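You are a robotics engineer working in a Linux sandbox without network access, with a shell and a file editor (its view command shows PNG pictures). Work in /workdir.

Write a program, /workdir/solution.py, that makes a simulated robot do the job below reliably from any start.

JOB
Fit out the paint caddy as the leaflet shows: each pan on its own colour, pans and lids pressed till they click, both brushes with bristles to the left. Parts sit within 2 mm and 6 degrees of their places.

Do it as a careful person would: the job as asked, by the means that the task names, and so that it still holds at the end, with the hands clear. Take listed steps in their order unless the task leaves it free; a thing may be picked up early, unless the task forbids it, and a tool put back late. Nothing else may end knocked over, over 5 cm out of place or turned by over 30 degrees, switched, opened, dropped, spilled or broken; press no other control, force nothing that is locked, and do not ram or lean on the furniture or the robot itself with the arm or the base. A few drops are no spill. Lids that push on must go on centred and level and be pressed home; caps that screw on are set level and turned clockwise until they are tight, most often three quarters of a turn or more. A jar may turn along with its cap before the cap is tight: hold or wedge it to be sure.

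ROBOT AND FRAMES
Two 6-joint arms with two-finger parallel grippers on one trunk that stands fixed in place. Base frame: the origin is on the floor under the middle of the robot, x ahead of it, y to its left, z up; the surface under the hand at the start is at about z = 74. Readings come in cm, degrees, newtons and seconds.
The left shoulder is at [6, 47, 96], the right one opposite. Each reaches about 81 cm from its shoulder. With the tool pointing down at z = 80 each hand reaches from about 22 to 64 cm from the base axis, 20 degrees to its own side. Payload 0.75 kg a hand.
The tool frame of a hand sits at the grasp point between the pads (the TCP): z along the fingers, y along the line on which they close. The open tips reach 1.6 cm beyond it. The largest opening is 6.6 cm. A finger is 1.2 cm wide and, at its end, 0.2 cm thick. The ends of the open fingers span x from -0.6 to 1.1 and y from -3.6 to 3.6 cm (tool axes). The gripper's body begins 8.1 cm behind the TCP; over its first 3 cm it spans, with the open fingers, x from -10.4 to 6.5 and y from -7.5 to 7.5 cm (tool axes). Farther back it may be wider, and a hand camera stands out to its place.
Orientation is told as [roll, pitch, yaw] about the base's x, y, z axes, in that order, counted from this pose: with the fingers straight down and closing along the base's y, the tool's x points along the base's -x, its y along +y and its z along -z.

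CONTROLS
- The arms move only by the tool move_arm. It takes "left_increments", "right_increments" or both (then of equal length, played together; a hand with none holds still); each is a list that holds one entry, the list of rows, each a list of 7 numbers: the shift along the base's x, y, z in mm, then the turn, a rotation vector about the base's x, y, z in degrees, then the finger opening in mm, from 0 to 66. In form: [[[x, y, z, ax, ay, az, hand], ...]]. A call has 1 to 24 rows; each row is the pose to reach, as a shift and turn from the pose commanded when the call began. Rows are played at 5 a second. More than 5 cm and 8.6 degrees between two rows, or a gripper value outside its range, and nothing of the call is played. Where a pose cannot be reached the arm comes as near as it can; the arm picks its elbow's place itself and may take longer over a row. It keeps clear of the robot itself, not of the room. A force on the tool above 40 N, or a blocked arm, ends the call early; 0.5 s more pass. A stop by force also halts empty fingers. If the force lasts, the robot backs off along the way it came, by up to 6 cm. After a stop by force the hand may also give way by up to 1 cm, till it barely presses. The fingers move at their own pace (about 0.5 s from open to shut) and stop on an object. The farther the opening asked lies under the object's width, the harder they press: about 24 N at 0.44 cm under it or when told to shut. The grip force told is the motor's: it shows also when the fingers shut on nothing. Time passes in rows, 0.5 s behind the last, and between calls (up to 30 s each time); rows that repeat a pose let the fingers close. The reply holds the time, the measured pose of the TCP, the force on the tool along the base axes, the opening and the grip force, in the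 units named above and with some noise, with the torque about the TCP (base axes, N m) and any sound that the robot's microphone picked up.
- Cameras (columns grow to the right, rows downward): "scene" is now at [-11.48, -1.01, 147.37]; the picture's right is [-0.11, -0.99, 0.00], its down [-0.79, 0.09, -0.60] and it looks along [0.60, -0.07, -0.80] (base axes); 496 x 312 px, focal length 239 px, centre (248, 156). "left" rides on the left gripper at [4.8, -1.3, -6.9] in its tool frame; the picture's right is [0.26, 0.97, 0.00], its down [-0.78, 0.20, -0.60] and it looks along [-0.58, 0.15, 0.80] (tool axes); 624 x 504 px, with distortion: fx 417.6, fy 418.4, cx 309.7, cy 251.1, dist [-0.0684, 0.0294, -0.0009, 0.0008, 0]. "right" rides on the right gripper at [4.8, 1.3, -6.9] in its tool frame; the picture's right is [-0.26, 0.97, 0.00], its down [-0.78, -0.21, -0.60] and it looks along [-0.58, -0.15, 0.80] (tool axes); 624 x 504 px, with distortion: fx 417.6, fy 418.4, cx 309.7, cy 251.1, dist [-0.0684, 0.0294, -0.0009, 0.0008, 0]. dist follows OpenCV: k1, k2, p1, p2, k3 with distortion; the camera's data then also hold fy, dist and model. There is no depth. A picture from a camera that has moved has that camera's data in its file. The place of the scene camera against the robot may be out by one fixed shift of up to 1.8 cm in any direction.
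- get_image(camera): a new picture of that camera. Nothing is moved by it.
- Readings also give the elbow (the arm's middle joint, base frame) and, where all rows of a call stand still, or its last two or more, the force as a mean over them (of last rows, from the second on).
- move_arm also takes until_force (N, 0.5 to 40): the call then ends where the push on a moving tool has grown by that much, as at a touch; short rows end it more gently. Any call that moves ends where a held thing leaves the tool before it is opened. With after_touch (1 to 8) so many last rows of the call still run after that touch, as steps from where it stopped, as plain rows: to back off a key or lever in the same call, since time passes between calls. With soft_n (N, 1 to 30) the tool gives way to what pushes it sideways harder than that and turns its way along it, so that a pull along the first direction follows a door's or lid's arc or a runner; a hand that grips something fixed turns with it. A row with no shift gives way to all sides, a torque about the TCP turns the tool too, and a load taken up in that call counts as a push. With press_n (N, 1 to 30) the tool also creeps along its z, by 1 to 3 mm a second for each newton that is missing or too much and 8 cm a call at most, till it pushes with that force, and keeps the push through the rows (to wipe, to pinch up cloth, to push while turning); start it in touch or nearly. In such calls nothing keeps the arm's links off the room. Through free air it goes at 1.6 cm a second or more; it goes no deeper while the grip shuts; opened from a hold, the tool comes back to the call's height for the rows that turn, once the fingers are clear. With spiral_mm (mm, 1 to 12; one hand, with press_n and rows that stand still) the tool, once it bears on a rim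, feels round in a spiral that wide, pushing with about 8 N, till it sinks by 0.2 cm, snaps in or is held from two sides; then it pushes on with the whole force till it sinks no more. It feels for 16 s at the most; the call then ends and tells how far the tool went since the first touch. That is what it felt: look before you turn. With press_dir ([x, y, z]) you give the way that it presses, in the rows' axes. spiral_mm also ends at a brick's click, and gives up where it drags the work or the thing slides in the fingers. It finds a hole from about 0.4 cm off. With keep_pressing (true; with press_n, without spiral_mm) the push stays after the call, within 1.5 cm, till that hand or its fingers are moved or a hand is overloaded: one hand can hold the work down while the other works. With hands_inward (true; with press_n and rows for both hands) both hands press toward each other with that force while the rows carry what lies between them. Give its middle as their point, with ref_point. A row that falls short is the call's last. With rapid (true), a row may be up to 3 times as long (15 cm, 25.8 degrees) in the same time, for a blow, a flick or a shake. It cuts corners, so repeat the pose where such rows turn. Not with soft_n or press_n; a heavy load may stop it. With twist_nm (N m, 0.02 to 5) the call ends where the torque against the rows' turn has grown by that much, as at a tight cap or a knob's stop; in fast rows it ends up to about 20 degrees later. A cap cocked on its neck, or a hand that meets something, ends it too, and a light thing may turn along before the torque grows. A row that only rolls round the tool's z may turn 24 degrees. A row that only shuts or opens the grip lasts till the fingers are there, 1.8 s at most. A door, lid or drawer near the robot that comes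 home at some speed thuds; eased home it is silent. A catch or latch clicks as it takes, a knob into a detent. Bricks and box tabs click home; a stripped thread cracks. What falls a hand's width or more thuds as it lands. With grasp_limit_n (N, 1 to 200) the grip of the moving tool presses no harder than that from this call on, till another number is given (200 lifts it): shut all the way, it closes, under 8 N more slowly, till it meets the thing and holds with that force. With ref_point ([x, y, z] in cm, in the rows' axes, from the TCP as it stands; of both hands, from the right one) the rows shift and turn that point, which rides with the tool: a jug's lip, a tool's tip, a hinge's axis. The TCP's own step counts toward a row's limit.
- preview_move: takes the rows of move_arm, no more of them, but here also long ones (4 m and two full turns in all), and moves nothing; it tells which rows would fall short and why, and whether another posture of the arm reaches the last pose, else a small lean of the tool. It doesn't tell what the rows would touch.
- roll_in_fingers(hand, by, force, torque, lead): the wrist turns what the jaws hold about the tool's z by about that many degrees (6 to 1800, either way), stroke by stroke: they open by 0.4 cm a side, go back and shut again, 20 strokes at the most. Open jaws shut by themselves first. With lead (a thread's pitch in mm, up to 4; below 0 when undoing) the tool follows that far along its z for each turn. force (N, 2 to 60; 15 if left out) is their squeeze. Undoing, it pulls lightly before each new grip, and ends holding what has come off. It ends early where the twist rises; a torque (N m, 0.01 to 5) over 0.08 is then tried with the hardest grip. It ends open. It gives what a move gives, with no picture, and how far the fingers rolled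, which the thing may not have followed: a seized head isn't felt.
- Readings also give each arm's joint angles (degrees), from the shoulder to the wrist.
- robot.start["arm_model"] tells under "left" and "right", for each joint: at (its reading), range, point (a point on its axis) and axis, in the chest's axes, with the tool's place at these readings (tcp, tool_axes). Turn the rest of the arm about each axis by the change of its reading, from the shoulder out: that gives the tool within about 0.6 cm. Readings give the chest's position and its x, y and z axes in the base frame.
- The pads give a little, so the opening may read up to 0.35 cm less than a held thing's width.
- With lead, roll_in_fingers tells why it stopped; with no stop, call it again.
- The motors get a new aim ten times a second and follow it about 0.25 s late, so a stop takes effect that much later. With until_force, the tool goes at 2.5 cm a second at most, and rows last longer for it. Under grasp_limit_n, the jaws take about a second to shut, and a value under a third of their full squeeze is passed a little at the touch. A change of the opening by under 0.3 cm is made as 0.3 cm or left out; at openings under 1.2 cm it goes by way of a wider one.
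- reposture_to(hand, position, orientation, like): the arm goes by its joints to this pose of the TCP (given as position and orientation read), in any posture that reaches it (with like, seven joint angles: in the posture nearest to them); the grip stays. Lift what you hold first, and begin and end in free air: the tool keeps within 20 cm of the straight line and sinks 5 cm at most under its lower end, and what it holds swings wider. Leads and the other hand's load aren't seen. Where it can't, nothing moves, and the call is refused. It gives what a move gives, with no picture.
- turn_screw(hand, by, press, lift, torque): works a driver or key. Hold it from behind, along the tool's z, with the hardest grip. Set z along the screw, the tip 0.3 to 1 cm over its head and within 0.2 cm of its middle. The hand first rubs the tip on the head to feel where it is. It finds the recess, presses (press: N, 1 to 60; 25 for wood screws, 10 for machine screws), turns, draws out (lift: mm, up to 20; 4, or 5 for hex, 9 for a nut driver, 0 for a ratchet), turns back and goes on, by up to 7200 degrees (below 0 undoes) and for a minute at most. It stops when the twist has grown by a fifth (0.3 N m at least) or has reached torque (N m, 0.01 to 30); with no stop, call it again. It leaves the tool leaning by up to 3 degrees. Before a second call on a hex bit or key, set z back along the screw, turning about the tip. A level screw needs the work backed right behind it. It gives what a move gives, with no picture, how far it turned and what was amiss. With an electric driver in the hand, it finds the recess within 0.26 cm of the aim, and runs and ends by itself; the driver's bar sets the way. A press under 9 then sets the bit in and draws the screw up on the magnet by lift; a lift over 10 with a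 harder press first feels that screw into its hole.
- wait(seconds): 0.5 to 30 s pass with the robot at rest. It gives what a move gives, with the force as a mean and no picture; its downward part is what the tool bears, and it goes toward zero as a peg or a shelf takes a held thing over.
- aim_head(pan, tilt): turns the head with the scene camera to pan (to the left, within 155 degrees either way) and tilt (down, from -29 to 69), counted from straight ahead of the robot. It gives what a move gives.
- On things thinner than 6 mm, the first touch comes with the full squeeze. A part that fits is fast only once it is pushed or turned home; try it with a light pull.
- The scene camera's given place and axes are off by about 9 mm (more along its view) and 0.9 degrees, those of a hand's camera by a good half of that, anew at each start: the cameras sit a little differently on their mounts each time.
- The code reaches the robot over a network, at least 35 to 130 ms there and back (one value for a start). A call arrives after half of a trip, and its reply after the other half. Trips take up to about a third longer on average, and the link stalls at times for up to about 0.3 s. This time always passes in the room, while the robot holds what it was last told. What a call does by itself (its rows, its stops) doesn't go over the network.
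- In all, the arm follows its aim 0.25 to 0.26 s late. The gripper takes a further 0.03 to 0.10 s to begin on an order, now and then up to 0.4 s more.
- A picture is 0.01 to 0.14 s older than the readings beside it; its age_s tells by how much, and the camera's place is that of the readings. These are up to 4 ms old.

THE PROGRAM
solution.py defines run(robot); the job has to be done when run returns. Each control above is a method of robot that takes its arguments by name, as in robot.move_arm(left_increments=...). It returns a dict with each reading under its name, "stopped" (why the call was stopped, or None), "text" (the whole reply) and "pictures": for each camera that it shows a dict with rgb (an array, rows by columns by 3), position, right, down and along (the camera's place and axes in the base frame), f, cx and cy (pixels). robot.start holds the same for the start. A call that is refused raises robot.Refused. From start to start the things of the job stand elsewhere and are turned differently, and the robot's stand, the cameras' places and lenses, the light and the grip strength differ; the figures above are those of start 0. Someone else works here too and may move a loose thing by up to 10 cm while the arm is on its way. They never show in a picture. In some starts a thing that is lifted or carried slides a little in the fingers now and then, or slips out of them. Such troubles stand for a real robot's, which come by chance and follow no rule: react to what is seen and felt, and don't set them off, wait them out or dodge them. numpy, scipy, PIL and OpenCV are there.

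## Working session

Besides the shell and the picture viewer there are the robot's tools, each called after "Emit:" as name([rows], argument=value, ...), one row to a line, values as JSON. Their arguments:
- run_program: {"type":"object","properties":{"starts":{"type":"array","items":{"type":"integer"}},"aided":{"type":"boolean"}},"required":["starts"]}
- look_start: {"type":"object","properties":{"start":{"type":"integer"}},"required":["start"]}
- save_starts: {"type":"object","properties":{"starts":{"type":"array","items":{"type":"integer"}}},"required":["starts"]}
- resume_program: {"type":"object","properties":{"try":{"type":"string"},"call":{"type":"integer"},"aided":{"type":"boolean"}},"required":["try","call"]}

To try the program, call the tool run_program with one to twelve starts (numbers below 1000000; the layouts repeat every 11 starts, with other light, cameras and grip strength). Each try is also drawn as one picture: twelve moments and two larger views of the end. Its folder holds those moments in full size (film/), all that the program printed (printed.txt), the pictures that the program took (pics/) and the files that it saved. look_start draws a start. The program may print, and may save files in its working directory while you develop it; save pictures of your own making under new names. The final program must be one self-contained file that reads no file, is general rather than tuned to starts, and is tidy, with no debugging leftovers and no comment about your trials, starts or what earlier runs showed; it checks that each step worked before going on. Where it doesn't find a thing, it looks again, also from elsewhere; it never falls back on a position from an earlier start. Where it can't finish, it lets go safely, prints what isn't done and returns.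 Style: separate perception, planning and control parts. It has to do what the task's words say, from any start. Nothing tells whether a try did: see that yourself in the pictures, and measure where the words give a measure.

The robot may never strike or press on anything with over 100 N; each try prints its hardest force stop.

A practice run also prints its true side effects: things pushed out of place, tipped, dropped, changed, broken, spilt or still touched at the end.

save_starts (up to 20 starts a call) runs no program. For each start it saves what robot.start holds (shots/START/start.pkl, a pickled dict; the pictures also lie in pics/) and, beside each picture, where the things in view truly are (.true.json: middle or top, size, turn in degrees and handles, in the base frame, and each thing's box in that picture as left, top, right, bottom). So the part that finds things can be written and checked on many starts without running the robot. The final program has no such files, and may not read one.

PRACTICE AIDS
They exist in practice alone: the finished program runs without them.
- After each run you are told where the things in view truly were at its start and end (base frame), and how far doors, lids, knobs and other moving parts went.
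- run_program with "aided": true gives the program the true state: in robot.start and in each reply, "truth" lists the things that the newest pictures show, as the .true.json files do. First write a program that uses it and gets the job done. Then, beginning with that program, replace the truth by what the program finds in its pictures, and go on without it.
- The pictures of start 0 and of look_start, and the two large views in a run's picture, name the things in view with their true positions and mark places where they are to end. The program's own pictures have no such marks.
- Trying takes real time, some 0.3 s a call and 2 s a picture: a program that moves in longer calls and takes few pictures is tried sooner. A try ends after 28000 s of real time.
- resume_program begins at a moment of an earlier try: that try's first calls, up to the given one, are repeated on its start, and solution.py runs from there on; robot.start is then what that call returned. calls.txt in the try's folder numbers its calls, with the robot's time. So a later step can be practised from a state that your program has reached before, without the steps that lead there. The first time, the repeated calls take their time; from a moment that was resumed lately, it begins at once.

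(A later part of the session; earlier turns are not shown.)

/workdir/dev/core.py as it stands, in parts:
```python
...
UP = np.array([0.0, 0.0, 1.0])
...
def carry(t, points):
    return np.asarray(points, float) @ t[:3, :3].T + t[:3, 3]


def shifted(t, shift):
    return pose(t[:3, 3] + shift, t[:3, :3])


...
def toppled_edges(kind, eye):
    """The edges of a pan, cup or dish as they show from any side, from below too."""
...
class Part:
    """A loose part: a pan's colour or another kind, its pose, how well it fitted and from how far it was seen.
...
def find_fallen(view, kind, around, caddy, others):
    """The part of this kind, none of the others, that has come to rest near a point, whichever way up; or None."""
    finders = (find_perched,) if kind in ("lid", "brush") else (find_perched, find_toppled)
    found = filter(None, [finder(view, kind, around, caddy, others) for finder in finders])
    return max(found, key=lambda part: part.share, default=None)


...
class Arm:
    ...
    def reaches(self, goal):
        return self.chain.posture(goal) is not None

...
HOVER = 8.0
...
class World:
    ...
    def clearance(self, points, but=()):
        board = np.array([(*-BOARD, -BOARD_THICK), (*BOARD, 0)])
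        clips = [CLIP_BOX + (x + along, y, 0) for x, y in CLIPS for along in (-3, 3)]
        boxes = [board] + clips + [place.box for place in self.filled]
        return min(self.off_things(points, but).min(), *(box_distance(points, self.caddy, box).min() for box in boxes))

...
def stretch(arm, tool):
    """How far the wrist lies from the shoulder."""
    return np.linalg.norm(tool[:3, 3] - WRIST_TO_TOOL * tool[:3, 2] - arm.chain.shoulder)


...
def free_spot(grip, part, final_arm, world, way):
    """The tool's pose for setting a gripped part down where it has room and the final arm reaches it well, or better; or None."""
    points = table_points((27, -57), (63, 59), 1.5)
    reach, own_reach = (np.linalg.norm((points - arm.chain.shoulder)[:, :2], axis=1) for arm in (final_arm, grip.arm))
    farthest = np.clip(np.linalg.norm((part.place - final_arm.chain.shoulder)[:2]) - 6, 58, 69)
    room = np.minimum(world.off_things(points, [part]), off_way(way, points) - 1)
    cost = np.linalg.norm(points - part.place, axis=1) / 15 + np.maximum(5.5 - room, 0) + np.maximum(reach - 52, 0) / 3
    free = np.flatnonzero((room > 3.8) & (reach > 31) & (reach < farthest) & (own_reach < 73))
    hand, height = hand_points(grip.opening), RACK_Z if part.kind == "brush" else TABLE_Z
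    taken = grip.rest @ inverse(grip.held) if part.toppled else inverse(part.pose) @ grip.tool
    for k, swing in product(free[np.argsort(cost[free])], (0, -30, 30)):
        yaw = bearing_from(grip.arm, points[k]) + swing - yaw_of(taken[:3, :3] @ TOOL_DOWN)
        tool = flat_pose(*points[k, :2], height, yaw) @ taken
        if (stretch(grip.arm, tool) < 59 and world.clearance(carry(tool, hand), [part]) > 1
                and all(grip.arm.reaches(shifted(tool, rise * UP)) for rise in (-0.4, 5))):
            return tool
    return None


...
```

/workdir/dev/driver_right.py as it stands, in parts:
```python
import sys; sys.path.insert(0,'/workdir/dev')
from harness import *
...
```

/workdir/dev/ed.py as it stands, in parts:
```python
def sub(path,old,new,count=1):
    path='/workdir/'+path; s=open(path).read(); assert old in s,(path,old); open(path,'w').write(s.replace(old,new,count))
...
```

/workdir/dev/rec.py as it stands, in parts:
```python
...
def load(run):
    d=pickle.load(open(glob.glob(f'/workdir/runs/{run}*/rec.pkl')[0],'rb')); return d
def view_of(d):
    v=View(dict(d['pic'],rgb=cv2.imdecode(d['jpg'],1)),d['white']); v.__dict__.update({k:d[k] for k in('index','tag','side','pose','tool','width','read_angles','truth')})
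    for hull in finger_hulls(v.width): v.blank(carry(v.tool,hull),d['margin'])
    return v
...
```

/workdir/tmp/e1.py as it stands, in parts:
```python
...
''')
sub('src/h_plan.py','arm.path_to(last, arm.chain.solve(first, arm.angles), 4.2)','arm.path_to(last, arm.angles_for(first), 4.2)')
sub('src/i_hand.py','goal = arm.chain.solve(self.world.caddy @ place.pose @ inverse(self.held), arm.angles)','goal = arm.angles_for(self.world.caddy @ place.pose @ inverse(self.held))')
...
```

```bash
cd /workdir && grep -v "watch\|CHECKPOINT\|press\|enter" runs/037_start0/trace.txt | cut -c1-250
```

```text
[430] close_look white(48.0,33.0) s1.00 d0 -> white [48.28 32.91 73.7 ] tilt 13 yaw 130 s0.98 perched True
[434] take white w3.13 lean 13 skew 0 off [-0.03  0.    0.04]
[439] set_down white(48.0,33.0) s1.00 d60
[439] move_aside white [48.  33.  75.5] tilt 180 yaw 132 s1.00 perched True True
[443] inspect [48. 33.] -> ['white(47.9,33.0) s0.67 d22']
[443] close_look white(48.0,33.0) s1.00 d60 -> white(47.9,33.0) s0.67 d22
[448] take white w3.11 lean 0 skew 0 off [-0.06  0.   -0.03]
[457] fill white None
[458] find_in white sits=True [-0.03 -0.05 -0.2  -0.21 -0.29 -0.1 ] s0.96 T[([40.2, 15.4, 76.1], [75.3, 76.8], 180, -93.0)] [([33.6, 2.3], -93.0)]
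[464]    TEXT stopped in row 10 (left hand): the force on the tool passed its limit at 43 N (the readings are from after the stop); the commanded pose is now the measured one ['stopped in row 10 (left hand): the force on the tool passed its limit at 
[467] tamp white False
[470] take white w3.11 lean 0 skew 0.0 off [0.03 0.   0.02]
[479] fill white None
[480] find_in white sits=True [-0.04 -0.06 -0.18 -0.42  0.02  0.09] s0.96 T[([39.9, 15.5, 76.1], [75.3, 76.8], 180, -92.0)] [([33.4, 2.4], -92.0)]
[489] tamp white False
[492] take white w3.11 lean 0 skew 0.0 off [-0.02  0.   -0.04]
[501] fill white None
[502] find_in white sits=True [ 0.02 -0.02 -0.15 -0.76 -0.08  0.04] s0.96 T[([39.8, 15.5, 76.1], [75.3, 76.8], 180, -92.0)] [([33.4, 2.4], -92.0)]
[507]    TEXT stopped in row 11 (left hand): the force on the tool passed its limit at 41 N (the readings are from after the stop); the commanded pose is now the measured one ['stopped in row 11 (left hand): the force on the tool passed its limit at 
[510] tamp white False
[513] take white w3.11 lean 0 skew 0.0 off [-0.07  0.    0.09]
[522] fill white None
[523] find_in white sits=True [-0.03 -0.06 -0.18 -0.87  0.01 -0.08] s1.00 T[([39.6, 15.6, 76.1], [75.3, 76.8], 180, -91.0)] [([33.3, 2.5], -92.0)]
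[529]    TEXT stopped in row 11 (left hand): the force on the tool passed its limit at 40 N (the readings are from after the stop); the commanded pose is now the measured one ['stopped in row 11 (left hand): the force on the tool passed its limit at 
[532] tamp white False
[535] take white w3.11 lean 0 skew 0.0 off [-0.02  0.    0.04]
[544] fill white None
[545] find_in white sits=True [-0.03 -0.05 -0.16 -0.67  0.08  0.16] s1.00 T[([39.5, 15.7, 76.1], [75.3, 76.8], 180, -91.0)] [([33.2, 2.5], -91.0)]
[553] tamp white False
[556] take white w3.11 lean 0 skew 0.0 off [-0.04  0.    0.05]
[567] fill white None
[568] find_in white sits=True [-0.05 -0.07 -0.16 -0.55  0.15 -0.14] s0.98 T[([39.4, 15.7, 76.1], [75.3, 76.8], 180, -91.0)] [([33.2, 2.5], -91.0)]
[574]    TEXT stopped in row 10 (left hand): the force on the tool passed its limit at 47 N (the readings are from after the stop); the commanded pose is now the measured one ['stopped in row 10 (left hand): the force on the tool passed its limit at 
[577] tamp white False
[581] take white w3.11 lean 0 skew 0.0 off [ 0.05  0.   -0.01]
[590] fill white None
[591] find_in white sits=True [-0.04 -0.06 -0.15 -0.52  0.43  0.08] s0.96 T[([39.4, 15.7, 76.1], [75.3, 76.8], 180, -91.0)] [([33.2, 2.5], -91.0)]
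[599] tamp white False
[602] take white w3.11 lean 0 skew 0.0 off [-0.1   0.   -0.01]
[613] fill white None
[614] find_in white sits=True [ 0.02 -0.04 -0.17 -0.38  0.04 -0.35] s0.96 T[([39.2, 15.7, 76.1], [75.3, 76.8], 180, -91.0)] [([33.1, 2.5], -91.0)]
[619]    TEXT stopped in row 10 (left hand): the force on the tool passed its limit at 43 N (the readings are from after the stop); the commanded pose is now the measured one ['stopped in row 10 (left hand): the force on the tool passed its limit at 
[622] tamp white False
[625] take white w3.11 lean 0 skew 0.0 off [0.06 0.   0.1 ]
[634] fill white None
[635] find_in white sits=True [-0.05 -0.06 -0.16 -0.52 -0.02 -0.17] s0.98 T[([39.0, 15.9, 76.1], [75.3, 76.8], 180, -90.0)] [([33.0, 2.6], -90.0)]
[643] tamp white False
[647] take white w3.11 lean 0 skew 0.0 off [-0.03  0.   -0.03]
[657] fill white None
[659] close_look orange(51.4,18.8) s1.00 d0 -> orange [51.09 19.17 75.04] tilt 89 yaw -76 s0.73 perched True
[662] take orange w3.11 lean 44 skew 0.0 off [ 0.04  0.   -0.01]
[666] set_down TROUBLE the left arm cannot reach [53.4 28.9 79.8]
[666] move_aside TROUBLE the left arm cannot reach [53.4 28.9 79.8]
[666] fill TROUBLE the left arm cannot reach [53.4 28.9 79.8]
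[668] refind_caddy (33.16,2.23,75.80,-90.7) truth [([32.9, 2.6], -90.0)]
[670] inspect [42. 37.] -> ['white(42.1,37.4) s0.65 d24']
[672] inspect [46. 25.] -> []
[674] close_look orange(51.3,31.3) s1.00 d29 -> orange(51.1,31.3) s1.00 d19
[677] take orange w3.11 lean 0 skew 0 off [-0.01  0.    0.02]
[682]    TEXT None ['heard: snap']
[685] fill orange True
[699] seek_fallen red [42.  37.5 75.5] -> None T[([41.5, 37.9, 74.8], 74.0, 180)]
[699] close_look red(42.0,37.5) s1.00 d0 -> None
[699] move_aside TROUBLE a part is not where it was
[699] fill TROUBLE a part is not where it was
[701] refind_caddy (33.14,2.28,75.80,-90.6) truth [([32.9, 2.6], -90.0)]
[715] survey left 19 parts; off [('white', 1), ('red', -1)]
[718] inspect [42. 37.] -> []
[733] survey left 19 parts; off [('white', 1), ('red', -1)]
[735] inspect [46. 25.] -> ['white(46.3,25.5) s0.82 d24']
[747] survey left 19 parts; off [('white', 1), ('red', -1)]
[766] survey right 21 parts; off [('white', 3), ('red', -1)]
[769] inspect [42. 37.] -> []
[772] inspect [ 45. -33.] -> []
[774] inspect [ 52. -48.] -> ['white(52.8,-48.6) s0.70 d24']
[794] survey right 20 parts; off [('white', 1), ('gold', 1), ('red', -1)]
[811] survey left 22 parts; off [('black', 1), ('white', 2), ('gold', 1), ('red', -1)]
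[813] inspect [46. 26.] -> []
[816] inspect [ 53. -49.] -> []
[818] inspect [ 70. -27.] -> []
[821] inspect [58. 42.] -> []
[837] survey left 19 parts; off [('white', 1), ('red', -1)]
[839] inspect [46. 25.] -> ['white(46.4,25.5) s0.65 d24']
[841] inspect [42. 37.] -> ['white(42.1,37.4) s0.75 d24']
[858] survey left 19 parts; off [('white', 1), ('red', -1)]
[860] inspect [46. 26.] -> []
[874] survey left 19 parts; off [('white', 1), ('red', -1)]
[894] survey right 21 parts; off [('cup', 1), ('white', 2), ('red', -1)]
[896] inspect [ 71. -30.] -> []
[898] inspect [ 45. -34.] -> []
[901] inspect [42. 37.] -> ['white(42.1,37.3) s0.67 d24']
[903] inspect [47. 25.] -> ['white(46.4,25.5) s0.68 d24']
[919] survey left 19 parts; off [('white', 1), ('red', -1)]
[936] survey right 21 parts; off [('white', 3), ('red', -1)]
[936] fill TROUBLE no red shows anywhere
[939] close_look purple(38.2,25.4) s1.00 d0 -> purple [37.86 25.38 75.02] tilt 89 yaw -9 s0.75 perched True
[942] take purple w3.11 lean 44 skew 0.0 off [-0.02  0.    0.08]
[948] set_down purple(37.7,25.3) s1.00 d60
[950] seek_fallen purple [37.55 25.44 74.95] -> purple [37.61 25.44 74.  ] tilt 0 yaw 146 s1.00 perched False T[([37.1, 25.8, 74.8], 74.0, 0)]
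[950] move_aside purple [38.25 25.44 75.  ] tilt 90 yaw 164 s1.00 perched True True
[952] close_look purple(37.6,25.4) s1.00 d24 -> purple(37.6,25.4) s1.00 d19
[955] take purple w3.11 lean 0 skew 0 off [0.02 0.   0.03]
[961]    TEXT None ['heard: snap']
[964] fill purple True
[966] close_look teal(57.6,41.6) s1.00 d0 -> teal [57.65 41.53 75.03] tilt 89 yaw -58 s0.73 perched True
[969] take teal w3.11 lean 41 skew 0.0 off [-0.1   0.   -0.01]
[973] set_down TROUBLE the left arm cannot reach [54.9 33.6 79.9]
[973] move_aside TROUBLE the left arm cannot reach [54.9 33.6 79.9]
[973] fill TROUBLE the left arm cannot reach [54.9 33.6 79.9]
[975] refind_caddy (33.02,2.45,75.80,-90.3) truth [([32.8, 2.8], -90.0)]
[978] inspect [ 53. -48.] -> ['white(52.3,-48.9) s0.65 d24']
[981] inspect [42. 37.] -> ['white(42.2,37.5) s0.68 d24']
[983] inspect [46. 25.] -> ['white(46.5,25.6) s0.65 d24']
[986] inspect [ 45. -33.] -> []
[988] inspect [ 52. -49.] -> ['white(52.9,-48.2) s0.69 d24']
[991] inspect [46. 26.] -> ['white(46.5,25.5) s0.62 d24']
[993] inspect [42. 37.] -> ['white(42.1,37.2) s0.65 d24']
[995] inspect [46. 25.] -> []
[998] inspect [ 53. -48.] -> []
[1001] close_look teal(52.8,35.9) s1.00 d28 -> teal(52.6,35.7) s1.00 d19
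[1004] take teal w3.11 lean 0 skew 0 off [-0.02  0.    0.07]
[1009]    TEXT None ['heard: snap']
[1012] fill teal True
[1026] seek_fallen green [46.5 25.5 75.5] -> green [46.39 25.42 75.49] tilt 179 yaw -57 s0.76 perched True T[([46.0, 26.0, 74.8], 74.0, 180)]
[1026] close_look green(46.5,25.5) s1.00 d0 -> green [46.39 25.42 75.49] tilt 179 yaw -57 s0.76 perched True
[1030] take green w3.11 lean 30 skew 0.0 off [ 0.02  0.   -0.04]
[1036] set_down green(46.2,26.1) s1.00 d60
[1038] seek_fallen green [46.61 25.53 75.17] -> green [46.04 26.28 75.02] tilt 90 yaw -74 s0.87 perched True T[([45.9, 26.2, 75.0], 74.0, 90)]
[1038] move_aside green [46.5 25.5 75.5] tilt 180 yaw 122 s1.00 perched True True
[1042] seek_fallen green [46.04 26.28 75.02] -> green [46.   26.3  75.01] tilt 90 yaw -74 s0.73 perched True T[([45.9, 26.2, 75.0], 74.0, 90)]
[1042] close_look green(46.0,26.3) s0.87 d22 -> green [46.   26.3  75.01] tilt 90 yaw -74 s0.73 perched True
[1046] take green w3.11 lean 30 skew 0.0 off [ 0.04  0.   -0.02]
[1052] set_down green(46.5,27.1) s1.00 d60
[1054] seek_fallen green [46.75 27.08 75.  ] -> green [47.25 26.94 74.  ] tilt 0 yaw 4 s1.00 perched False T[([46.6, 27.6, 74.8], 74.0, 0)]
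[1054] move_aside green [46.04 26.28 75.02] tilt 90 yaw -74 s0.87 perched True True
[1056] close_look green(47.2,26.9) s1.00 d24 -> green(47.2,27.0) s1.00 d18
[1059] take green w3.11 lean 0 skew 0 off [0.04 0.   0.07]
[1064]    TEXT None ['heard: snap']
[1067] fill green True
[1069] close_look brown(42.7,49.2) s1.00 d0 -> brown [42.32 49.23 75.65] tilt 89 yaw -115 s0.79 perched True
[1072] take brown w1.89 lean 44 skew 0.0 off [-0.12  0.   -0.08]
[1078] set_down brown(42.2,49.5) s1.00 d60
[1080] seek_fallen brown [42.07 49.44 75.08] -> brown [42.07 49.37 74.  ] tilt 0 yaw 93 s1.00 perched False T[]
[1080] move_aside brown [42.67 49.17 75.6 ] tilt 90 yaw 64 s1.00 perched True True
[1082] close_look brown(42.1,49.4) s1.00 d24 -> brown(42.3,49.4) s0.71 d18
[1085] take brown w3.11 lean 0 skew 0 off [-0.04  0.   -0.02]
[1093]    TEXT None ['heard: snap']
[1096] fill brown True
[1099] close_look dish(45.9,-34.7) s1.00 d0 -> dish [ 45.77 -33.8   76.  ] tilt 90 yaw -171 s0.78 perched True
[1102] take dish w3.84 lean 44 skew 0.0 off [-0.04  0.   -0.06]
[1108] set_down dish(45.3,-34.4) s1.00 d60
[1110] seek_fallen dish [ 45.04 -34.46  75.34] -> dish [ 45.2  -34.47  74.  ] tilt 0 yaw 8 s0.93 perched False T[([45.3, -34.2, 74.9], 74.0, 0), ([52.8, -48.1, 76.0], 74.0, 90)]
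[1110] move_aside dish [ 45.87 -34.69  75.97] tilt 90 yaw -102 s1.00 perched True True
[1112] close_look dish(53.3,-47.6) s1.00 d0 -> dish [ 53.4  -48.07  76.01] tilt 89 yaw 29 s0.79 perched True
[1115] take dish w3.93 lean 44 skew 0.0 off [-0.02  0.    0.05]
[1119] set_down TROUBLE the right arm cannot reach [ 56.9 -49.8  80.2]
[1119] move_aside TROUBLE the right arm cannot reach [ 56.9 -49.8  80.2]
[1119] fill TROUBLE the right arm cannot reach [ 56.9 -49.8  80.2]
[1121] refind_caddy (33.04,2.59,75.80,-90.5) truth [([32.8, 2.8], -90.0)]
[1131] seek_fallen dish [ 45.04 -34.46  75.34] -> dish [ 54.23 -48.06  74.  ] tilt 0 yaw 4 s0.84 perched False T[([45.3, -34.2, 74.9], 74.0, 0), ([54.5, -47.6, 74.9], 74.0, 0)]
[1133] close_look dish(45.2,-34.5) s0.93 d24 -> dish(45.2,-34.5) s0.78 d18
[1136] take dish w3.89 lean 0 skew 0 off [-0.01  0.    0.05]
[1145] fill dish None
[1146] find_in dish sits=True [ 0.01 -0.01  0.04 -0.14 -0.29  0.  ] s0.93 T[([31.1, -3.6, 76.2], [75.3, 77.1], 0, 142.0)] [([32.8, 2.8], -90.0)]
[1146] fill dish True
[1148] close_look dish(54.2,-48.1) s0.84 d30 -> dish(54.2,-48.1) s0.79 d18
[1151] take dish w3.8 lean 0 skew 0 off [-0.01  0.   -0.11]
[1161] fill dish None
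[1162] find_in dish sits=True [-0.01 -0.01  0.02 -0.36  0.01 -0.  ] s0.97 T[([31.1, -9.4, 76.2], [75.3, 77.1], 0, -165.0)] [([32.8, 2.8], -90.0)]
[1162] fill dish True
[1164] close_look cup(48.0,-42.0) s1.00 d0 -> cup [ 48.09 -41.87  77.56] tilt 179 yaw 173 s0.74 perched True
[1168] take cup w3.8 lean 38 skew 0.0 off [ 0.04  0.   -0.01]
[1174] set_down cup(46.4,-41.2) s1.00 d60
[1178] seek_fallen cup [ 47.99 -41.92  76.25] -> cup [ 46.24 -41.6   76.  ] tilt 89 yaw 155 s0.88 perched True T[([48.1, -41.9, 76.0], 73.2, 90), ([48.1, -24.6, 76.0], 73.2, 90)]
[1178] move_aside cup [ 48.   -42.    77.58] tilt 180 yaw 128 s1.00 perched True True
[1182] seek_fallen cup [ 46.24 -41.6   76.  ] -> cup [ 46.25 -41.55  75.98] tilt 90 yaw 144 s0.73 perched True T[([48.1, -41.9, 76.0], 73.2, 90), ([48.1, -24.6, 76.0], 73.2, 90)]
[1182] close_look cup(46.2,-41.6) s0.88 d24 -> cup [ 46.25 -41.55  75.98] tilt 90 yaw 144 s0.73 perched True
[1186] take cup w3.86 lean 38 skew 0.0 off [ 0.03  0.   -0.05]
[1192] set_down cup(46.4,-42.0) s1.00 d60
[1194] seek_fallen cup [ 46.6  -42.04  76.04] -> cup [ 46.3  -42.05  74.  ] tilt 0 yaw 1 s0.91 perched False T[([46.5, -41.7, 75.8], 74.0, 0), ([48.1, -24.6, 76.0], 73.2, 90)]
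[1194] move_aside cup [ 46.24 -41.6   76.  ] tilt 89 yaw 155 s0.88 perched True True
[1196] close_look cup(49.8,-25.6) s1.00 d0 -> cup [ 49.85 -25.03  76.03] tilt 91 yaw 174 s0.95 perched True
[1199] take cup w3.8 lean 44 skew 0.0 off [-0.01  0.   -0.01]
[1200]    TEXT stopped in row 6 (right hand): the held thing left the tool; the commanded pose is now the measured one ['stopped in row 6 (right hand): the held thing left the tool; the commanded pose is now the measured one']
[1200] set_down TROUBLE the right arm was stopped in row 6 (right hand): the held thing left the tool; the commanded pose is now the measured one
[1200] move_aside TROUBLE the right arm was stopped in row 6 (right hand): the held thing left the tool; the commanded pose is now the measured one
[1200] fill TROUBLE the right arm was stopped in row 6 (right hand): the held thing left the tool; the commanded pose is now the measured one
[1206] refind_caddy (33.06,2.64,75.80,-90.5) truth [([32.8, 2.8], -90.0)]
[1208] seek_fallen cup [ 50.16 -25.29  82.31] -> cup [ 49.77 -28.31  75.99] tilt 90 yaw 172 s0.76 perched True T[([46.5, -41.7, 75.8], 74.0, 0), ([48.1, -27.9, 76.0], 73.4, 90)]
[1210] close_look cup(49.8,-28.3) s0.76 d22 -> cup [ 49.85 -28.33  76.04] tilt 91 yaw -161 s0.97 perched True
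[1213] take cup w3.82 lean 44 skew 0.0 off [-0.08  0.    0.02]
[1217] set_down TROUBLE the right arm cannot reach [ 52.  -27.5  80.1]
[1217] move_aside TROUBLE the right arm cannot reach [ 52.  -27.5  80.1]
[1217] fill TROUBLE the right arm cannot reach [ 52.  -27.5  80.1]
[1219] refind_caddy (33.07,2.63,75.80,-90.4) truth [([32.8, 2.8], -90.0)]
[1221] seek_fallen cup [ 50.16 -25.29  82.31] -> cup [ 49.98 -28.32  74.  ] tilt 0 yaw -1 s0.96 perched False T[([46.5, -41.7, 75.8], 74.0, 0), ([50.1, -27.9, 75.8], 74.0, 0)]
[1223] close_look cup(46.3,-42.0) s0.91 d24 -> cup(46.3,-42.0) s0.91 d19
[1226] take cup w3.84 lean 0 skew 0 off [0.04 0.   0.05]
[1237] fill cup None
[1238] find_in cup sits=True [ 0.04 -0.02 -0.05 -0.28  0.09 -0.  ] s0.95 T[([38.6, -3.5, 77.1], [75.3, 78.9], 0, 78.0)] [([32.8, 2.8], -90.0)]
[1238] fill cup True
[1240] close_look cup(50.0,-28.3) s0.96 d24 -> cup(50.0,-28.3) s0.93 d19
[1243] take cup w3.89 lean 0 skew 0 off [-0.03  0.   -0.03]
[1253] fill cup None
[1254] find_in cup sits=True [ 0.   -0.03 -0.05  0.02  0.13  0.  ] s0.94 T[([38.6, -9.4, 77.1], [75.3, 78.9], 0, 73.0)] [([32.8, 2.8], -90.0)]
[1254] fill cup True
```

```bash
cd /workdir && cat src/f_arm.py
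```

```text
# ======================================================================================
# Control: the arms
# ======================================================================================

JOINTS = [0, 1, 3, 4, 5, 6]
BASE, SHOULDER, ELBOW, SWIVEL, PITCH, ROLL = range(6)
PLAY = np.array([0.1, 0.73, 0.35, 0.07, 0.12, 0.1])     # how far friction lets each joint trail its command
STIFFNESS = np.array([2.4, 2.4, 2.4, 1.1, 1.1, 1.1])    # N m for a degree
UNBORNE = (4.0, (-0.7, 0, -13.0), 0.47)                 # the hand's weight that sags, where it acts; the upper arm's sag
MARGINS = np.array([5, 1, 5, 8, 5, 8])                  # kept to the joints' ends
WRIST_TO_TOOL = 20.0
ROWS_PER_CALL = 24
WIDE_OPEN = 6.6


class Trouble(Exception):
    """A step could not be done."""


class Hopeless(Trouble):
    """A step is not worth another try: its part shows nowhere, or cannot be taken where it lies."""


class OutOfTime(Exception):
    """The job has taken so long that it is given up."""


def downward(pushes):
    return np.outer(pushes, (0, 0, -1, 0, 0, 0))


class Chain:
    """An arm's six joints: from their angles to the tool's pose and back."""

    def __init__(self, start, side):
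        model = start["arm_model"][side]
        chest = pose(start["chest position"], np.array(start["chest axes"]).T)
        self.zero = np.array(model["at"])[JOINTS]
        self.limits = np.array(model["range"])[JOINTS]
        self.points = carry(chest, np.array(model["point"])[JOINTS])
        self.axes = unit(np.array(model["axis"])[JOINTS] @ chest[:3, :3].T)
        self.tool = chest @ pose(model["tcp"], np.array(model["tool_axes"]).T)
        self.tool[:3, :3] = Rotation.from_matrix(self.tool[:3, :3]).as_matrix()
        self.shoulder = self.points[1]

    def links(self, angles):
        turns = turn(self.axes * (angles - self.zero)[:, None])
        links = [np.eye(4)]
        for rotation, point in zip(turns, self.points):
            links.append(links[-1] @ pose(point - rotation @ point, rotation))
        return np.array(links)

    def forward(self, angles):
        return self.links(angles)[-1] @ self.tool

    def motion(self, angles, point=(0, 0, 0)):
        """The tool's pose, and the shift of a point of it and its turn for a degree of each joint."""
        links = self.links(angles)
        tool = links[-1] @ self.tool
        axes = np.einsum("nij,nj->ni", links[:-1, :3, :3], self.axes)
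        points = np.einsum("nij,nj->ni", links[:-1, :3, :3], self.points) + links[:-1, :3, 3]
        return tool, np.c_[np.cross(axes, carry(tool, point) - points) * np.pi / 180, axes].T

    def flex(self, angles, force, torque=(0, 0, 0), point=(0, 0, 0)):
        """How far the commands must lie beyond the joints for a point of the tool to push like this."""
        jacobian = self.motion(angles, point)[1]
        return (jacobian[:3].T @ force * 1.8 / np.pi + jacobian[3:].T @ torque) / STIFFNESS

    def sag(self, angles):
        weight, point, upper_arm = UNBORNE
        sag = self.flex(angles, -weight * UP, point=point)
        sag[SHOULDER] += upper_arm * np.sin(np.radians(angles[SHOULDER]))
        return sag

    def solve(self, goal, seed):
        """The angles nearest to the seed that give this pose, or None."""
        angles = np.array(seed, float)
        for _ in range(50):
            tool, jacobian = self.motion(angles)
            miss = gap(tool, goal)
            if np.abs(miss).max() < 1e-4:
                return angles
            step = np.linalg.solve(jacobian.T @ jacobian + 1e-5 * np.eye(6), jacobian.T @ miss)
            angles += step * min(1.0, 25 / np.abs(step).max())
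        return None

    def posture(self, goal):
        """The angles, elbow up and clear of the joints' ends, for a pose with the fingers pointing downward."""
        wrist = goal[:3, 3] - WRIST_TO_TOOL * goal[:3, 2] - self.shoulder
        if not 18 < np.linalg.norm(wrist) < 59.9:
            return None
        bearing = np.degrees(np.arctan2(wrist[1], wrist[0]))
        way = np.sign(self.axes[0, 2])
        roll = wrapped(bearing - yaw_of(goal[:3, :3] @ TOOL_DOWN))
        angles = self.solve(goal, [way * bearing, 30, 80, 0, 70, way * roll])
        if angles is None:
            return None
        angles = wrapped(angles)
        inside = (angles > self.limits[:, 0] + MARGINS) & (angles < self.limits[:, 1] - MARGINS)
        return angles if inside.all() and angles[ELBOW] > 22 and angles[PITCH] > 8 else None


class Arm:
    """Moves one arm and takes its camera's pictures. Poses are true ones, as far as the arm is calibrated."""

    def __init__(self, robot, side):
        self.robot, self.side = robot, side
        self.chain = Chain(robot.start, side)
        self.take_reading(robot.start)
        self.command = self.read_angles - self.chain.sag(self.read_angles)
        self.offsets = np.zeros(6)      # true angles less those read
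        self.way = np.zeros(6)          # the way each joint last went
        self.opening = WIDE_OPEN
        self.sounds = ""
        picture = robot.start["pictures"][side]
        self.white = table_colour(picture["rgb"])
        self.read_mount = inverse(self.chain.forward(self.read_angles)) @ camera_pose(picture)
        self.mount = self.read_mount
        self.finger_margin = 22

    def take_reading(self, reply):
        self.reply = reply
        rotation = Rotation.from_euler("xyz", reply[self.side + "_orientation"], degrees=True).as_matrix() @ TOOL_DOWN
        rough = np.array(reply[self.side + "_joint angles"])[JOINTS]
        exact = self.chain.solve(pose(reply[self.side + "_position"], rotation), rough)
        self.read_angles = rough if exact is None else exact
        self.width = reply[self.side + "_grip_width"]

    @property
    def angles(self):
        return self.read_angles + self.offsets

    @property
    def pose(self):
        return self.chain.forward(self.angles)

    def reaches(self, goal):
        return self.chain.posture(goal) is not None

    def angles_for(self, goal):
        """The joint angles, nearest to the present ones, that give this pose."""
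        angles = self.chain.solve(goal, self.angles)
        if angles is None:
            raise Trouble(f"the {self.side} arm cannot reach {goal[:3, 3].round(1)}")
        return angles

    def look(self):
        picture = self.robot.get_image(camera=self.side)["pictures"][self.side]
        view = View(picture, self.white)
        view.tool = self.pose
        view.pose = view.tool @ self.mount
        for hull in finger_hulls(self.width):
            view.blank(carry(view.tool, hull), self.finger_margin)
        return view

    def play(self, commands):
        """Sends these joint commands as the rows of one call."""
        origin = self.chain.forward(self.command)
        steps = [gap(origin, self.chain.forward(command)) for command in commands]
        rows = [[float(v) for v in (*step[:3] * 10, *step[3:], self.opening * 10)] for step in steps]
        try:
            self.take_reading(self.robot.move_arm(**{self.side + "_increments": [rows]}))
        except self.robot.Refused as refusal:
            raise Trouble(f"a move of the {self.side} arm was refused: {refusal}")
        self.command = commands[-1]
        self.sounds += self.reply["text"]
        if self.reply["stopped"] or "out of reach" in self.reply["text"]:
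            self.command = self.read_angles - self.chain.sag(self.read_angles)
        if self.reply["stopped"]:
            raise Trouble(f"the {self.side} arm was {self.reply['stopped']}")

    def follow(self, path, opening=None, loads=None, point=(0, 0, 0)):
        """Goes through these joint angles; the loads are the force and torque that a point of the tool is to put on its work.

        Each command leads its joint by the play that friction takes up, and by what the joint gives under the load.
        """
        self.opening = self.opening if opening is None else opening
        commands, anchor = [], self.angles
        for angles, load in zip(path, np.zeros((len(path), 6)) if loads is None else loads):
            turned = np.abs(angles - anchor) > 0.2 * PLAY
            self.way = np.where(turned, np.sign(angles - anchor), self.way)
            anchor = np.where(turned, angles, anchor)
            give = self.chain.flex(angles, load[:3], load[3:], point)
            if load[2]:
                self.way = np.where((np.abs(give) > 2 * PLAY) | (np.arange(6) == SHOULDER), np.sign(give), self.way)
            commands.append(angles - self.offsets - self.chain.sag(angles) + self.way * PLAY + give)
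        commands = self.in_steps(commands)
        for part in np.array_split(commands, int(np.ceil(len(commands) / ROWS_PER_CALL))):
            self.play(part)

    def in_steps(self, commands):
        """The commands, with more put between those that lie farther apart than a row may."""
        out = [self.command]
        for command in commands:
            step = gap(self.chain.forward(out[-1]), self.chain.forward(command))
            size = max(np.linalg.norm(step[:3]) / 4.8, np.linalg.norm(step[3:]) / 8.3)
            out += list(np.linspace(out[-1], command, 2 if size < 1 else int(1.3 * size) + 2)[1:])
        return np.array(out[1:])

    def path_to(self, goal, angles, stride):
        """Joint angles along a straight line to the goal, eased at both ends, with the tool turning as its joints allow."""
        start, last = self.chain.forward(angles), self.chain.posture(goal)
        if last is None:
            raise Trouble(f"the {self.side} arm cannot reach {goal[:3, 3].round(1)}")
        tools = [self.chain.forward(a) for a in np.linspace(angles, last, 7)]
        turning = max(np.linalg.norm(gap(a, b)[3:]) for a, b in zip(tools, tools[1:])) * 6
        rows = max(np.linalg.norm(gap(start, goal)[:3]) / stride, turning / 7.5, np.abs(last - angles)[:3].max() / 7)
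        steps = np.r_[0.5, np.ones(int(rows)), 0.5] if rows > 0.5 else np.ones(1)
        path = []
        for share in np.cumsum(steps) / steps.sum():
            plain = angles + (last - angles) * share
            tool = self.chain.forward(plain)
            line = start[:3, 3] + (goal[:3, 3] - start[:3, 3]) * share
            outward = np.linalg.norm((line - self.chain.shoulder)[:2]) > 24
            exact = self.chain.solve(pose(line if outward else np.r_[tool[:2, 3], line[2]], tool[:3, :3]), plain)
            path.append(plain if exact is None or np.abs(exact - plain).max() > 60 else exact)
        return path

    def path_through(self, goals, stride=4.2):
        path = [self.angles]
        for goal in goals:
            path += self.path_to(goal, path[-1], stride)
        return path[1:]

    def move(self, *goals, stride=4.2, opening=None):
        """Goes through free air along straight lines, so many cm in each row."""
        path = self.path_through(goals, stride)
        self.follow(path + path[-1:], opening)
        if np.linalg.norm(gap(self.pose, goals[-1]) / (1, 1, 1, 4, 4, 4)) > 3:
            raise Trouble(f"the {self.side} arm did not get to {goals[-1][:3, 3].round(1)}")
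        self.learn(path[-1])

    def learn(self, aim, share=0.6):
        """Rows count from the pose last commanded, which is not told: what a free move misses by shows where that lies."""
        self.command = self.command + share * (self.angles - aim)

    def settle(self, goal, within):
        """Corrects what a move has left."""
        for _ in range(3):
            if np.linalg.norm(gap(self.pose, goal)[:3]) > within:
                self.move(goal)

    def glide(self, goals, point, pushes=None):
        """Small steps that bring a point of the tool to where the goals have it, and the tool to their yaw.

        The elbow rests and the shoulder alone sets the height, so that a light push on the work lasts through them.
        """
        joints = [BASE, SHOULDER, PITCH, ROLL]
        tool, jacobian = self.chain.motion(self.angles, point)
        path = np.tile(self.angles, (len(goals), 1))
        for angles, goal in zip(path, goals):
            miss = np.r_[carry(goal, point) - carry(tool, point), gap(tool, goal)[5]]
            angles[joints] += np.linalg.solve(jacobian[[0, 1, 2, 5]][:, joints], miss)
        self.way[[ELBOW, SWIVEL]] = 0
        self.follow(path, None, None if pushes is None else downward(pushes), point)
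        if pushes is None:
            self.learn(path[-1], 0.5)

    def set_opening(self, opening):
        self.opening = opening
        self.play([self.command])
```

```bash
cd /workdir && python3 - <<'EOF'
import sys; sys.path.insert(0,'/workdir/dev')
from ed import *
sub('src/h_plan.py','''        if (stretch(grip.arm, tool) < 59 and world.clearance(carry(tool, hand), [part]) > 1
                and all(grip.arm.reaches(shifted(tool, rise * UP)) for rise in (-0.4, 5))):''','''        if (stretch(grip.arm, tool) < 59 and world.clearance(carry(tool, hand), [part]) > 1
                and all(grip.arm.reaches(shifted(tool, shift)) for shift in (-0.4 * UP, 5 * UP, -(HOVER + 0.5) * tool[:3, 2]))):''')
EOF
./build.sh; awk 'length>140{print FILENAME": "FNR": "length}' src/*.py; python3 -m pyflakes dev/core.py 2>/dev/null; diff tmp/solution_035.py dev/core.py | grep -c '^[<>]'; diff tmp/solution_035.py dev/core.py | head -330; cat tmp/mock.py | head -60
```

```text
153
9c9,10
< from itertools import combinations, cycle, product
---
> from functools import partial
> from itertools import combinations, cycle, islice, product
116a118
> CHAMFER = 0.18                          # round the underside of pans, cups and dishes
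191a194,199
> def resting(kind, rotation):
>     """The pose of a part that is turned like this and rests on the level z = 0, with its middle over the origin."""
>     turned = pose(rotation=rotation[:3, :3]) @ pose(-body_of(kind).mean(0))
>     return shifted(turned, -carry(turned, hull_of(kind))[:, 2].min() * UP)
> 
> 
326a335,359
> def toppled_edges(kind, eye):
>     """The edges of a pan, cup or dish as they show from any side, from below too."""
>     height, slope = body_of(kind)[1, 2], eye[2] / max(np.hypot(*eye[:2]), 0.1)
>     rim = ROUND[kind][0] - ROUND[kind][2] if kind in ROUND else 0.12
> 
>     def ring(z, inset=0.0, near=True, far=False, outer=None):
>         edges = (circle_edges((0, 0), ROUND[kind][0] - inset, z, kind, outer) if kind in ROUND
>                  else rectangle_edges((0, 0), PAN - inset, z, kind, outer, 0.25, 0.05))
>         return edges.where(np.where(((eye - edges.points) * edges.across).sum(1) > 0, near, far))
> 
>     parts = [ring(0, CHAMFER, far=slope < -0.1) if abs(slope) < 1 else ring(CHAMFER, far=slope < 0)]
>     if slope > 0.2 and kind != "white":
>         parts += [ring(height, near=False, far=True), ring(height, rim, far=True, outer=None if kind in ROUND else "rim")]
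>     else:
>         parts.append(ring(height, far=slope > 0.12))
>     wall = ring(CHAMFER).points
>     for out in np.outer((-1, 1), unit(np.cross(UP, eye))) if len(wall) else ():
>         corner = wall[np.argmax(unit(wall - eye) @ out)]
>         parts.append(line_edges(corner, corner + (height - 2 * CHAMFER) * UP, out, kind, None, 0.2))
>     for z, way in zip(PAN_BAND, (-1, 1)) if kind in COLOURS[1:] else ():
>         band = ring(z, outer="rim")
>         parts.append(Edges(band.points, band.along, band.across * 0 + way * UP, band.step))
>     return joined(parts)
> 
> 
769a803
> ON_A_LEVEL = [1.0, 1.0, 0.04, 1, 1, 20]
773a808
> LEAST_SHARE_TOPPLED = 0.72
780c815
<     A perched one has fallen on the caddy or on another part.
---
>     A perched one has fallen on the caddy or on another part, or has toppled.
793,794c828,833
<     def top(self):
<         return carry(self.pose, body_of(self.kind)[1] * UP)
---
>     def middle(self):
>         return carry(self.pose, body_of(self.kind).mean(0))
> 
>     @property
>     def toppled(self):
>         return self.kind != "brush" and tilt_of(self.pose) > 50
798a838,841
>     def hides(self, other, eye):
>         """Whether the two show at the same place from the eye."""
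>         return np.linalg.norm(np.cross(unit(self.middle - eye), other.middle - eye)) < 1.5
> 
800c843
<         return (np.linalg.norm((self.place - other.place)[:2]) < sum(1.9 if p.kind in ROUND else 1.0 for p in (self, other))
---
>         return (np.linalg.norm((self.middle - other.middle)[:2]) < sum(1.9 if p.kind in ROUND else 1.0 for p in (self, other))
842a886,895
>     def slide(self, part):
>         """Shifts a toppled part to where its edges show best. Gives how well they show, and the part there."""
>         eye = self.view.eye
>         edges = toppled_edges(part.kind, carry(inverse(part.pose), eye)).moved(part.pose)
>         points, ahead, middle = (eye + (p - eye) * (eye[2] - PLAN_Z) / (eye[2] - p[..., 2:])
>                                  for p in (edges.points, edges.points + 0.01 * edges.along, part.middle))
>         score = self.match(Edges(points - middle, edges.along, np.cross(UP, ahead - points), edges.step), PLAN_Z)
>         cell = np.unravel_index(score.argmax(), score.shape)
>         return score[cell], Part(part.kind, shifted(part.pose, self.at_height(cell, part.middle[2]) - part.middle))
> 
984c1037
<                 and not any(part.resembles(other) and np.linalg.norm(part.top - other.top) < 1.5 for other in others))
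---
>                 and not any(part.resembles(other) and part.hides(other, view.eye) for other in others))
994a1048,1081
> def toppled_guesses(view, kind, around, caddy):
>     """Ways in which a part might lie near a point, on its side or upside down, on the table or the caddy; the best first."""
>     rolls = [((0, -90, 0), 360), ((0, 180, 0), 1)] if kind in ROUND else [((0, -90, 0), 360), ((90, 0, 0), 360), ((0, 180, 0), 180)]
>     rests = [resting(kind, turn([0, 0, yaw]) @ turn(roll)) for roll, span in rolls for yaw in range(0, span, 15)]
>     spots, rated = table_points(around[:2] - 10, around[:2] + 10, 5), []
>     for spot in spots[view.unmasked().shows(view.project(spots))]:
>         plan = Plan(view, spot[:2] - 2.6, spot[:2] + 2.6)
>         levels = {TABLE_Z if off else CADDY_Z for off in off_caddy(caddy, spot + 3 * heading(np.arange(4) * 90.0))}
>         rated += [plan.slide(Part(kind, shifted(rest, (*spot[:2], level)))) for level, rest in product(levels, rests)]
>     return [part for _, part in sorted(rated, key=lambda item: -item[0])]
> 
> 
> def find_toppled(view, kind, around, caddy, others):
>     """The part of this kind, none of the others, that fits best near a point, if it fits best as a toppled one; or None."""
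>     def fitted(starts, reaches):
>         fits = [fit_edges(view, partial(toppled_edges, kind), start, ON_A_LEVEL, reaches) for start in starts]
>         return max(fits, key=lambda fit: fit.count * (fit.share - 0.5), default=Fit(np.eye(4)))
> 
>     guesses = (part.pose for part in toppled_guesses(view, kind, around, caddy)
>                if not any(part.hides(other, view.eye) for other in others))
>     rough, middle = fitted(islice(guesses, 30), (8, 6, 4, 3, 2)).pose, body_of(kind).mean(0)
>     ways = [rough, rough @ pose(middle, turn([180, 0, 0])) @ pose(-middle)]
>     fit = fitted([shifted(way, shift) for way in ways for shift in (0, *0.15 * heading(np.arange(6) * 60.0))], (6, 4, 3, 2))
>     part = Part(kind, fit.pose, fit.share, np.linalg.norm(view.eye - fit.pose[:3, 3]), True)
>     return part if part.toppled and fit.share > LEAST_SHARE_TOPPLED and fit.count > 55 else None
> 
> 
> def find_fallen(view, kind, around, caddy, others):
>     """The part of this kind, none of the others, that has come to rest near a point, whichever way up; or None."""
>     finders = (find_perched,) if kind in ("lid", "brush") else (find_perched, find_toppled)
>     found = filter(None, [finder(view, kind, around, caddy, others) for finder in finders])
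>     return max(found, key=lambda part: part.share, default=None)
> 
> 
996c1083
<     """The perched part as one on the table, if it lies off the caddy and fits about as well so."""
---
>     """The perched part as one on the table, if it stands off the caddy and fits about as well so."""
999c1086
<     if off_caddy(caddy, part.place) == 0 or (part.kind == "brush" and not low):
---
>     if part.toppled or off_caddy(caddy, part.place) == 0 or (part.kind == "brush" and not low):
1437a1525,1526
> SETTING_LEANS = {1: 32, -1: 44}         # the most lean in setting a rolled part down, for a hand that faces its underside or its top
> LEAST_ROLL = 70                         # from there on a part that is let go drops onto its next face
1454c1543
<     if part.kind not in ROUND:
---
>     if part.kind not in ROUND or part.toppled:
1512c1601,1604
<     """A way to take a part: the tool's pose, the part's pose in the tool's frame and its width between the fingers."""
---
>     """A way to take a part: the tool's pose, the part's pose in the tool's frame and its width between the fingers.
> 
>     For a toppled part, rest is the pose over a spot of the table in which it is set down again.
>     """
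1519a1612
>     rest: np.ndarray = None
1567a1661,1679
> def toppled_grips(arm, part):
>     """Grips across a toppled part. Those that lean far toward its underside roll it about a quarter turn toward upright.
> 
>     The others only serve to lay it down where it can be taken so.
>     """
>     half, down = np.ptp(body_of(part.kind), axis=0) / 2, -part.pose[:3, 2]
>     if down[2] < 0.7:
>         yaws = [np.degrees(np.arctan2(down[1], down[0]))]
>     else:
>         yaws = yaw_of(part.pose) + np.arange(0, 360, 30 if part.kind in ROUND else 180)
>     for yaw, (facing, spare), lean in product(yaws, SETTING_LEANS.items(), (*LEANS, -15, -30)):
>         tool = leaning(flat_pose(*part.middle, yaw + 90 - 90 * facing), (0, 0, 0), facing * lean) @ pose((0, 0, half.min() - 0.65))
>         held = inverse(tool) @ part.pose
>         roll = min(lean + spare, 90) if lean + spare >= LEAST_ROLL else 0
>         width = 2 * half[np.abs(held[1, :2]).argmax()]
>         cost = (lean / 20) ** 2 + (90 - roll) / 4 + 10 * (facing < 0 and not roll)
>         yield Grip(arm, tool, held, width, cost, rest=resting(part.kind, turn([0, roll, 0]) @ turn([0, 0, -yaw]) @ part.pose[:3, :3]))
> 
> 
1591a1704,1705
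>     elif part.toppled:
>         grips = [] if final else [grip for arm in arms for grip in toppled_grips(arm, part)]
1691c1805
<     taken = inverse(part.pose) @ grip.tool
---
>     taken = grip.rest @ inverse(grip.held) if part.toppled else inverse(part.pose) @ grip.tool
1696c1810
<                 and all(grip.arm.reaches(shifted(tool, rise * UP)) for rise in (-0.4, 5))):
---
>                 and all(grip.arm.reaches(shifted(tool, shift)) for shift in (-0.4 * UP, 5 * UP, -(HOVER + 0.5) * tool[:3, 2]))):
2165c2279
<             part = view and find_perched(view, kind, target, world.caddy, world.known())
---
>             part = view and find_fallen(view, kind, target, world.caddy, world.known())
2199c2313
<             return find_perched(view, part.kind, part.place, world.caddy, world.known()) or self.seek_fallen(part.kind, part.place)
---
>             return find_fallen(view, part.kind, part.place, world.caddy, world.known()) or self.seek_fallen(part.kind, part.place)
2220c2334
<         """Moves a part to where it is off the caddy's way and easier to take. Tells whether a hand could."""
---
>         """Moves a part to where it is off the caddy's way and easier to take, rolling a toppled one. Tells whether a hand could."""
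2228c2342,2347
<                 self.world.note([hand.set_down(hand.grip.tool if spot is None else spot)])
---
>                 left = hand.set_down(hand.grip.tool if spot is None else spot)
>                 if part.toppled:
>                     self.last_left[part.kind] = left.middle
>                     self.seek_fallen(part.kind, left.middle)
>                 else:
>                     self.world.note([left])
2295c2414
<         for _ in range(6):
---
>         for _ in range(8):
"""planner only: made-up layouts, perfect arms and perception"""
import sys,io,contextlib,traceback; sys.path.insert(0,'/workdir/tmp')
from lay import *
from multiprocessing import Pool
REL={}
for j in LAY.values():
    for p in j.world.parts: REL.setdefault(p.kind,[]).append(p.place[:2]-j.world.leaflet[:2,3])
SH=[h.arm.chain.shoulder[:2] for h in LAY[0].hands.values()]
def layout(seed,REACH=74.0):
    r=np.random.default_rng(seed); w=World()
    w.leaflet=flat_pose(r.uniform(67,79),r.uniform(-8,16),74,r.uniform(-4,4)); o=w.leaflet[:2,3]
    while True:
        w.caddy=flat_pose(*(o+(r.uniform(-27,-14),r.uniform(-13,-1))),CADDY_Z,r.choice([-90,-90,0,r.uniform(-180,180),r.uniform(-180,180)])+r.uniform(-7,7))
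        if w.off_fixtures(carry(w.caddy,box_corners((*-BOARD,0),(*BOARD,0)))).min()>2: break
    def ok(p):
        return (off_caddy(w.caddy,p.place)>3.7 and w.off_fixtures(p.place)>3.3 and min(np.linalg.norm(p.place[:2]-s) for s in SH)<REACH and p.place[0]>21 and -58<p.place[1]<61
            and all(part_distance(p.place+UP,q)>3 if q.kind=='brush' else np.linalg.norm(p.place-q.place)>4.8 for q in w.parts))
    for _ in range(1000):
        c=o+(r.uniform(-15,3),r.uniform(-44,-29)); a=r.uniform(55,120); side=heading(a+90)[:2]*2.2
        b=[Part('brush',flat_pose(*(c+s*side),RACK_Z,a)) for s in (1,-1)]
        if all(ok(q) and ok(Part('cup',q.pose@pose((7,0,0)))) for q in b): break
    else: return layout(seed+100000)
    w.parts+=b
    for kind in COLOURS+['dish','dish','cup','cup','lid','lid']:
        for _ in range(1000):
            p=Part(kind,flat_pose(*(o+REL[kind][r.integers(len(REL[kind]))]+r.normal(0,3.5,2)),74,r.uniform(-180,180)))
            if ok(p): w.parts.append(p); break
        else: return layout(seed+100000)
    return w
STATE={}
def follow(s,path,opening=None,loads=None,point=None):
    s.opening=s.opening if opening is None else opening
    hand=STATE['job'].hands[s.side]; w=hand.world
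    if not hand.kind and STATE['mode']!='drag': s.width=s.opening
    if STATE['mode']=='travel':
        pts=hand_points(s.opening)
        if hand.kind: pts=np.r_[pts,carry(hand.held,hull_of(hand.kind))]
        prev=s.angles
        for a in path:
            for f in (.5,1):
                P=carry(s.chain.forward(prev+(a-prev)*f),pts); c=w.clearance(P,STATE['but']); l=w.off_fixtures(P).min()+w.leaflet_margin
                if c<=0.0 and c>-.9 and l<0.3 or l<=0.0 or (c==0): STATE['hits'].append((STATE['what'],round(c,2),round(l,2)))
            prev=a
    s.read_angles=path[-1]-s.offsets; STATE['rows']+=len(path)
Arm.follow=follow
def set_opening(s,o): s.opening=o; s.width=o+1.0 if STATE['closing'] else o
Arm.set_opening=set_opening
def wrap(cls,name,**st):
    f=getattr(cls,name)
    def g(s,*a,**k):
        old={x:STATE[x] for x in st}; STATE.update(st)
        try: return f(s,*a,**k)
        finally: STATE.update(old)
    setattr(cls,name,g)
wrap(Hand,'travel',mode='travel'); wrap(Hand,'take',closing=True); wrap(Hand,'let_go',closing=False)
_drag=Hand.drag
def drag(s,pinch):
    w=s.world; a=w.caddy; STATE.update(closing=True,mode='drag')
    try: _drag(s,pinch)
    finally: STATE.update(closing=False,mode='')
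```

```bash
cd /workdir && sed -n 60,120p tmp/mock.py | tail -22; tail -5 tmp/mock1.txt; cat > tmp/top3.py <<'EOF'
import sys,warnings; sys.path.insert(0,'/workdir/dev')
from rec import *
warnings.simplefilter('error')
S=pickle.load(open('/workdir/tmp/top.pkl','rb'))
s=S[0]; v=view_of(s); others=[Part(k,p) for k,p in s['others']]
for kind in ('cup','red','white','lid','brush'):
    for pt in (np.array([-50,0,75.]),np.array([120,90,75.]),v.eye*(1,1,0)+(0,0,75)):
        t=time.time(); print(kind,pt,find_fallen(v,kind,pt,s['caddy'],others) is not None,round(time.time()-t,1))
for eye in ([0,0,10.],[0,0,-10.],[10,0,0.],[0,0,0.]): print(len(toppled_edges('cup',np.array(eye)).points),len(toppled_edges('red',np.array(eye)).points))
EOF
time python3 tmp/top3.py
```

```text
    for h in job.hands.values(): h.world=w; h.arm.read_angles=h.arm.chain.posture(parking_pose(h.arm))-h.arm.offsets
    STATE.update(job=job,mode='',closing=False,hits=[],rows=0,drags=0,picks=0,but=(),what='',rooms=[])
    out=io.StringIO()
    with contextlib.redirect_stdout(out):
        try:
            job.bring_caddy_home()
            if not is_home(w.caddy): print('caddy not home',w.caddy[:2,3],yaw_of(w.caddy)); raise SystemError
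            for place in PLACES:
                if place.base is None or place.base in w.filled: job.complete(place)
            job.leave()
        except SystemError: pass
        except Exception: print(traceback.format_exc())
    text=out.getvalue().strip(); lines=list(dict.fromkeys(text.split('\n')))
    return seed,lines,list(dict.fromkeys(STATE['hits'])),STATE['picks'],STATE['drags'],STATE['rooms'],[(p.kind,p.place[:2].round(1).tolist(),round(yaw_of(p.pose)),round(float(w.off_fixtures(p.place)),1),round(min(np.linalg.norm(p.place[:2]-s) for s in SH),1)) for p in w.parts]
if __name__=='__main__':
    seeds=range(int(sys.argv[1]),int(sys.argv[2])) if len(sys.argv)==3 else list(map(int,sys.argv[2:]))
    bad=0; picks=[]
    with Pool(2) as p:
        for seed,lines,hits,n,drags,rooms,left in p.imap(one,seeds):
            picks.append(n); bad+='The caddy is fitted out.' not in lines
            if lines!=['The caddy is fitted out.'] or hits or rooms or n>36 or drags>5: print(seed,lines,hits[:4],'picks',n,'drags',drags,rooms[:3],left,flush=True)
    print('bad',bad,'of',len(picks),'picks',np.mean(picks))
174 ['Giving up: stuck brush', 'Not done: brush'] [] picks 24 drags 1 ['brush', 'brush', 'brush'] [('brush', [77.4, -30.9], 115, 21.1, np.float64(73.1))]
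178 ['resort teal [75.2 22. ] lean 47 skew 8 8.6', 'The caddy is fitted out.'] [] picks 29 drags 1 [] []
179 ['resort pink [78.5 43.9] lean 47 skew 29 9.1', 'resort cup [70.7 12.2] lean 47 skew 0 7.6', 'Giving up: stuck brush', 'Not done: brush'] [] picks 25 drags 1 ['brush', 'brush', 'brush'] [('brush', [75.7, -23.7], 116, 16.8, np.float64(73.5))]
189 ['resort pink [74.6 21.5] lean 50 skew 37 13.0', 'The caddy is fitted out.'] [] picks 29 drags 1 [] []
bad 11 of 140 picks 25.807142857142857
cup [-50.   0.  75.] False 0.0
cup [120.  90.  75.] False 0.0
cup [ 42.26 -25.04  75.  ] True 1.6
red [-50.   0.  75.] False 0.1
red [120.  90.  75.] False 0.1
red [ 42.26 -25.04  75.  ] False 2.7
white [-50.   0.  75.] False 0.1
white [120.  90.  75.] False 0.1
white [ 42.26 -25.04  75.  ] False 2.7
lid [-50.   0.  75.] False 0.0
lid [120.  90.  75.] False 0.0
lid [ 42.26 -25.04  75.  ] False 0.0
brush [-50.   0.  75.] False 0.0
brush [120.  90.  75.] False 0.0
brush [ 42.26 -25.04  75.  ] False 0.0
96 80
48 42
76 62
0 0
Exception ignored in: <_io.FileIO name='/workdir/tmp/top.pkl' mode='rb' closefd=True>
Traceback (most recent call last):
  File "/workdir/tmp/top3.py", line 4, in <module>
    S=pickle.load(open('/workdir/tmp/top.pkl','rb'))
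ResourceWarning: unclosed file <_io.BufferedReader name='/workdir/tmp/top.pkl'>

real	0m8.421s
user	0m8.202s
sys	0m0.307s
```

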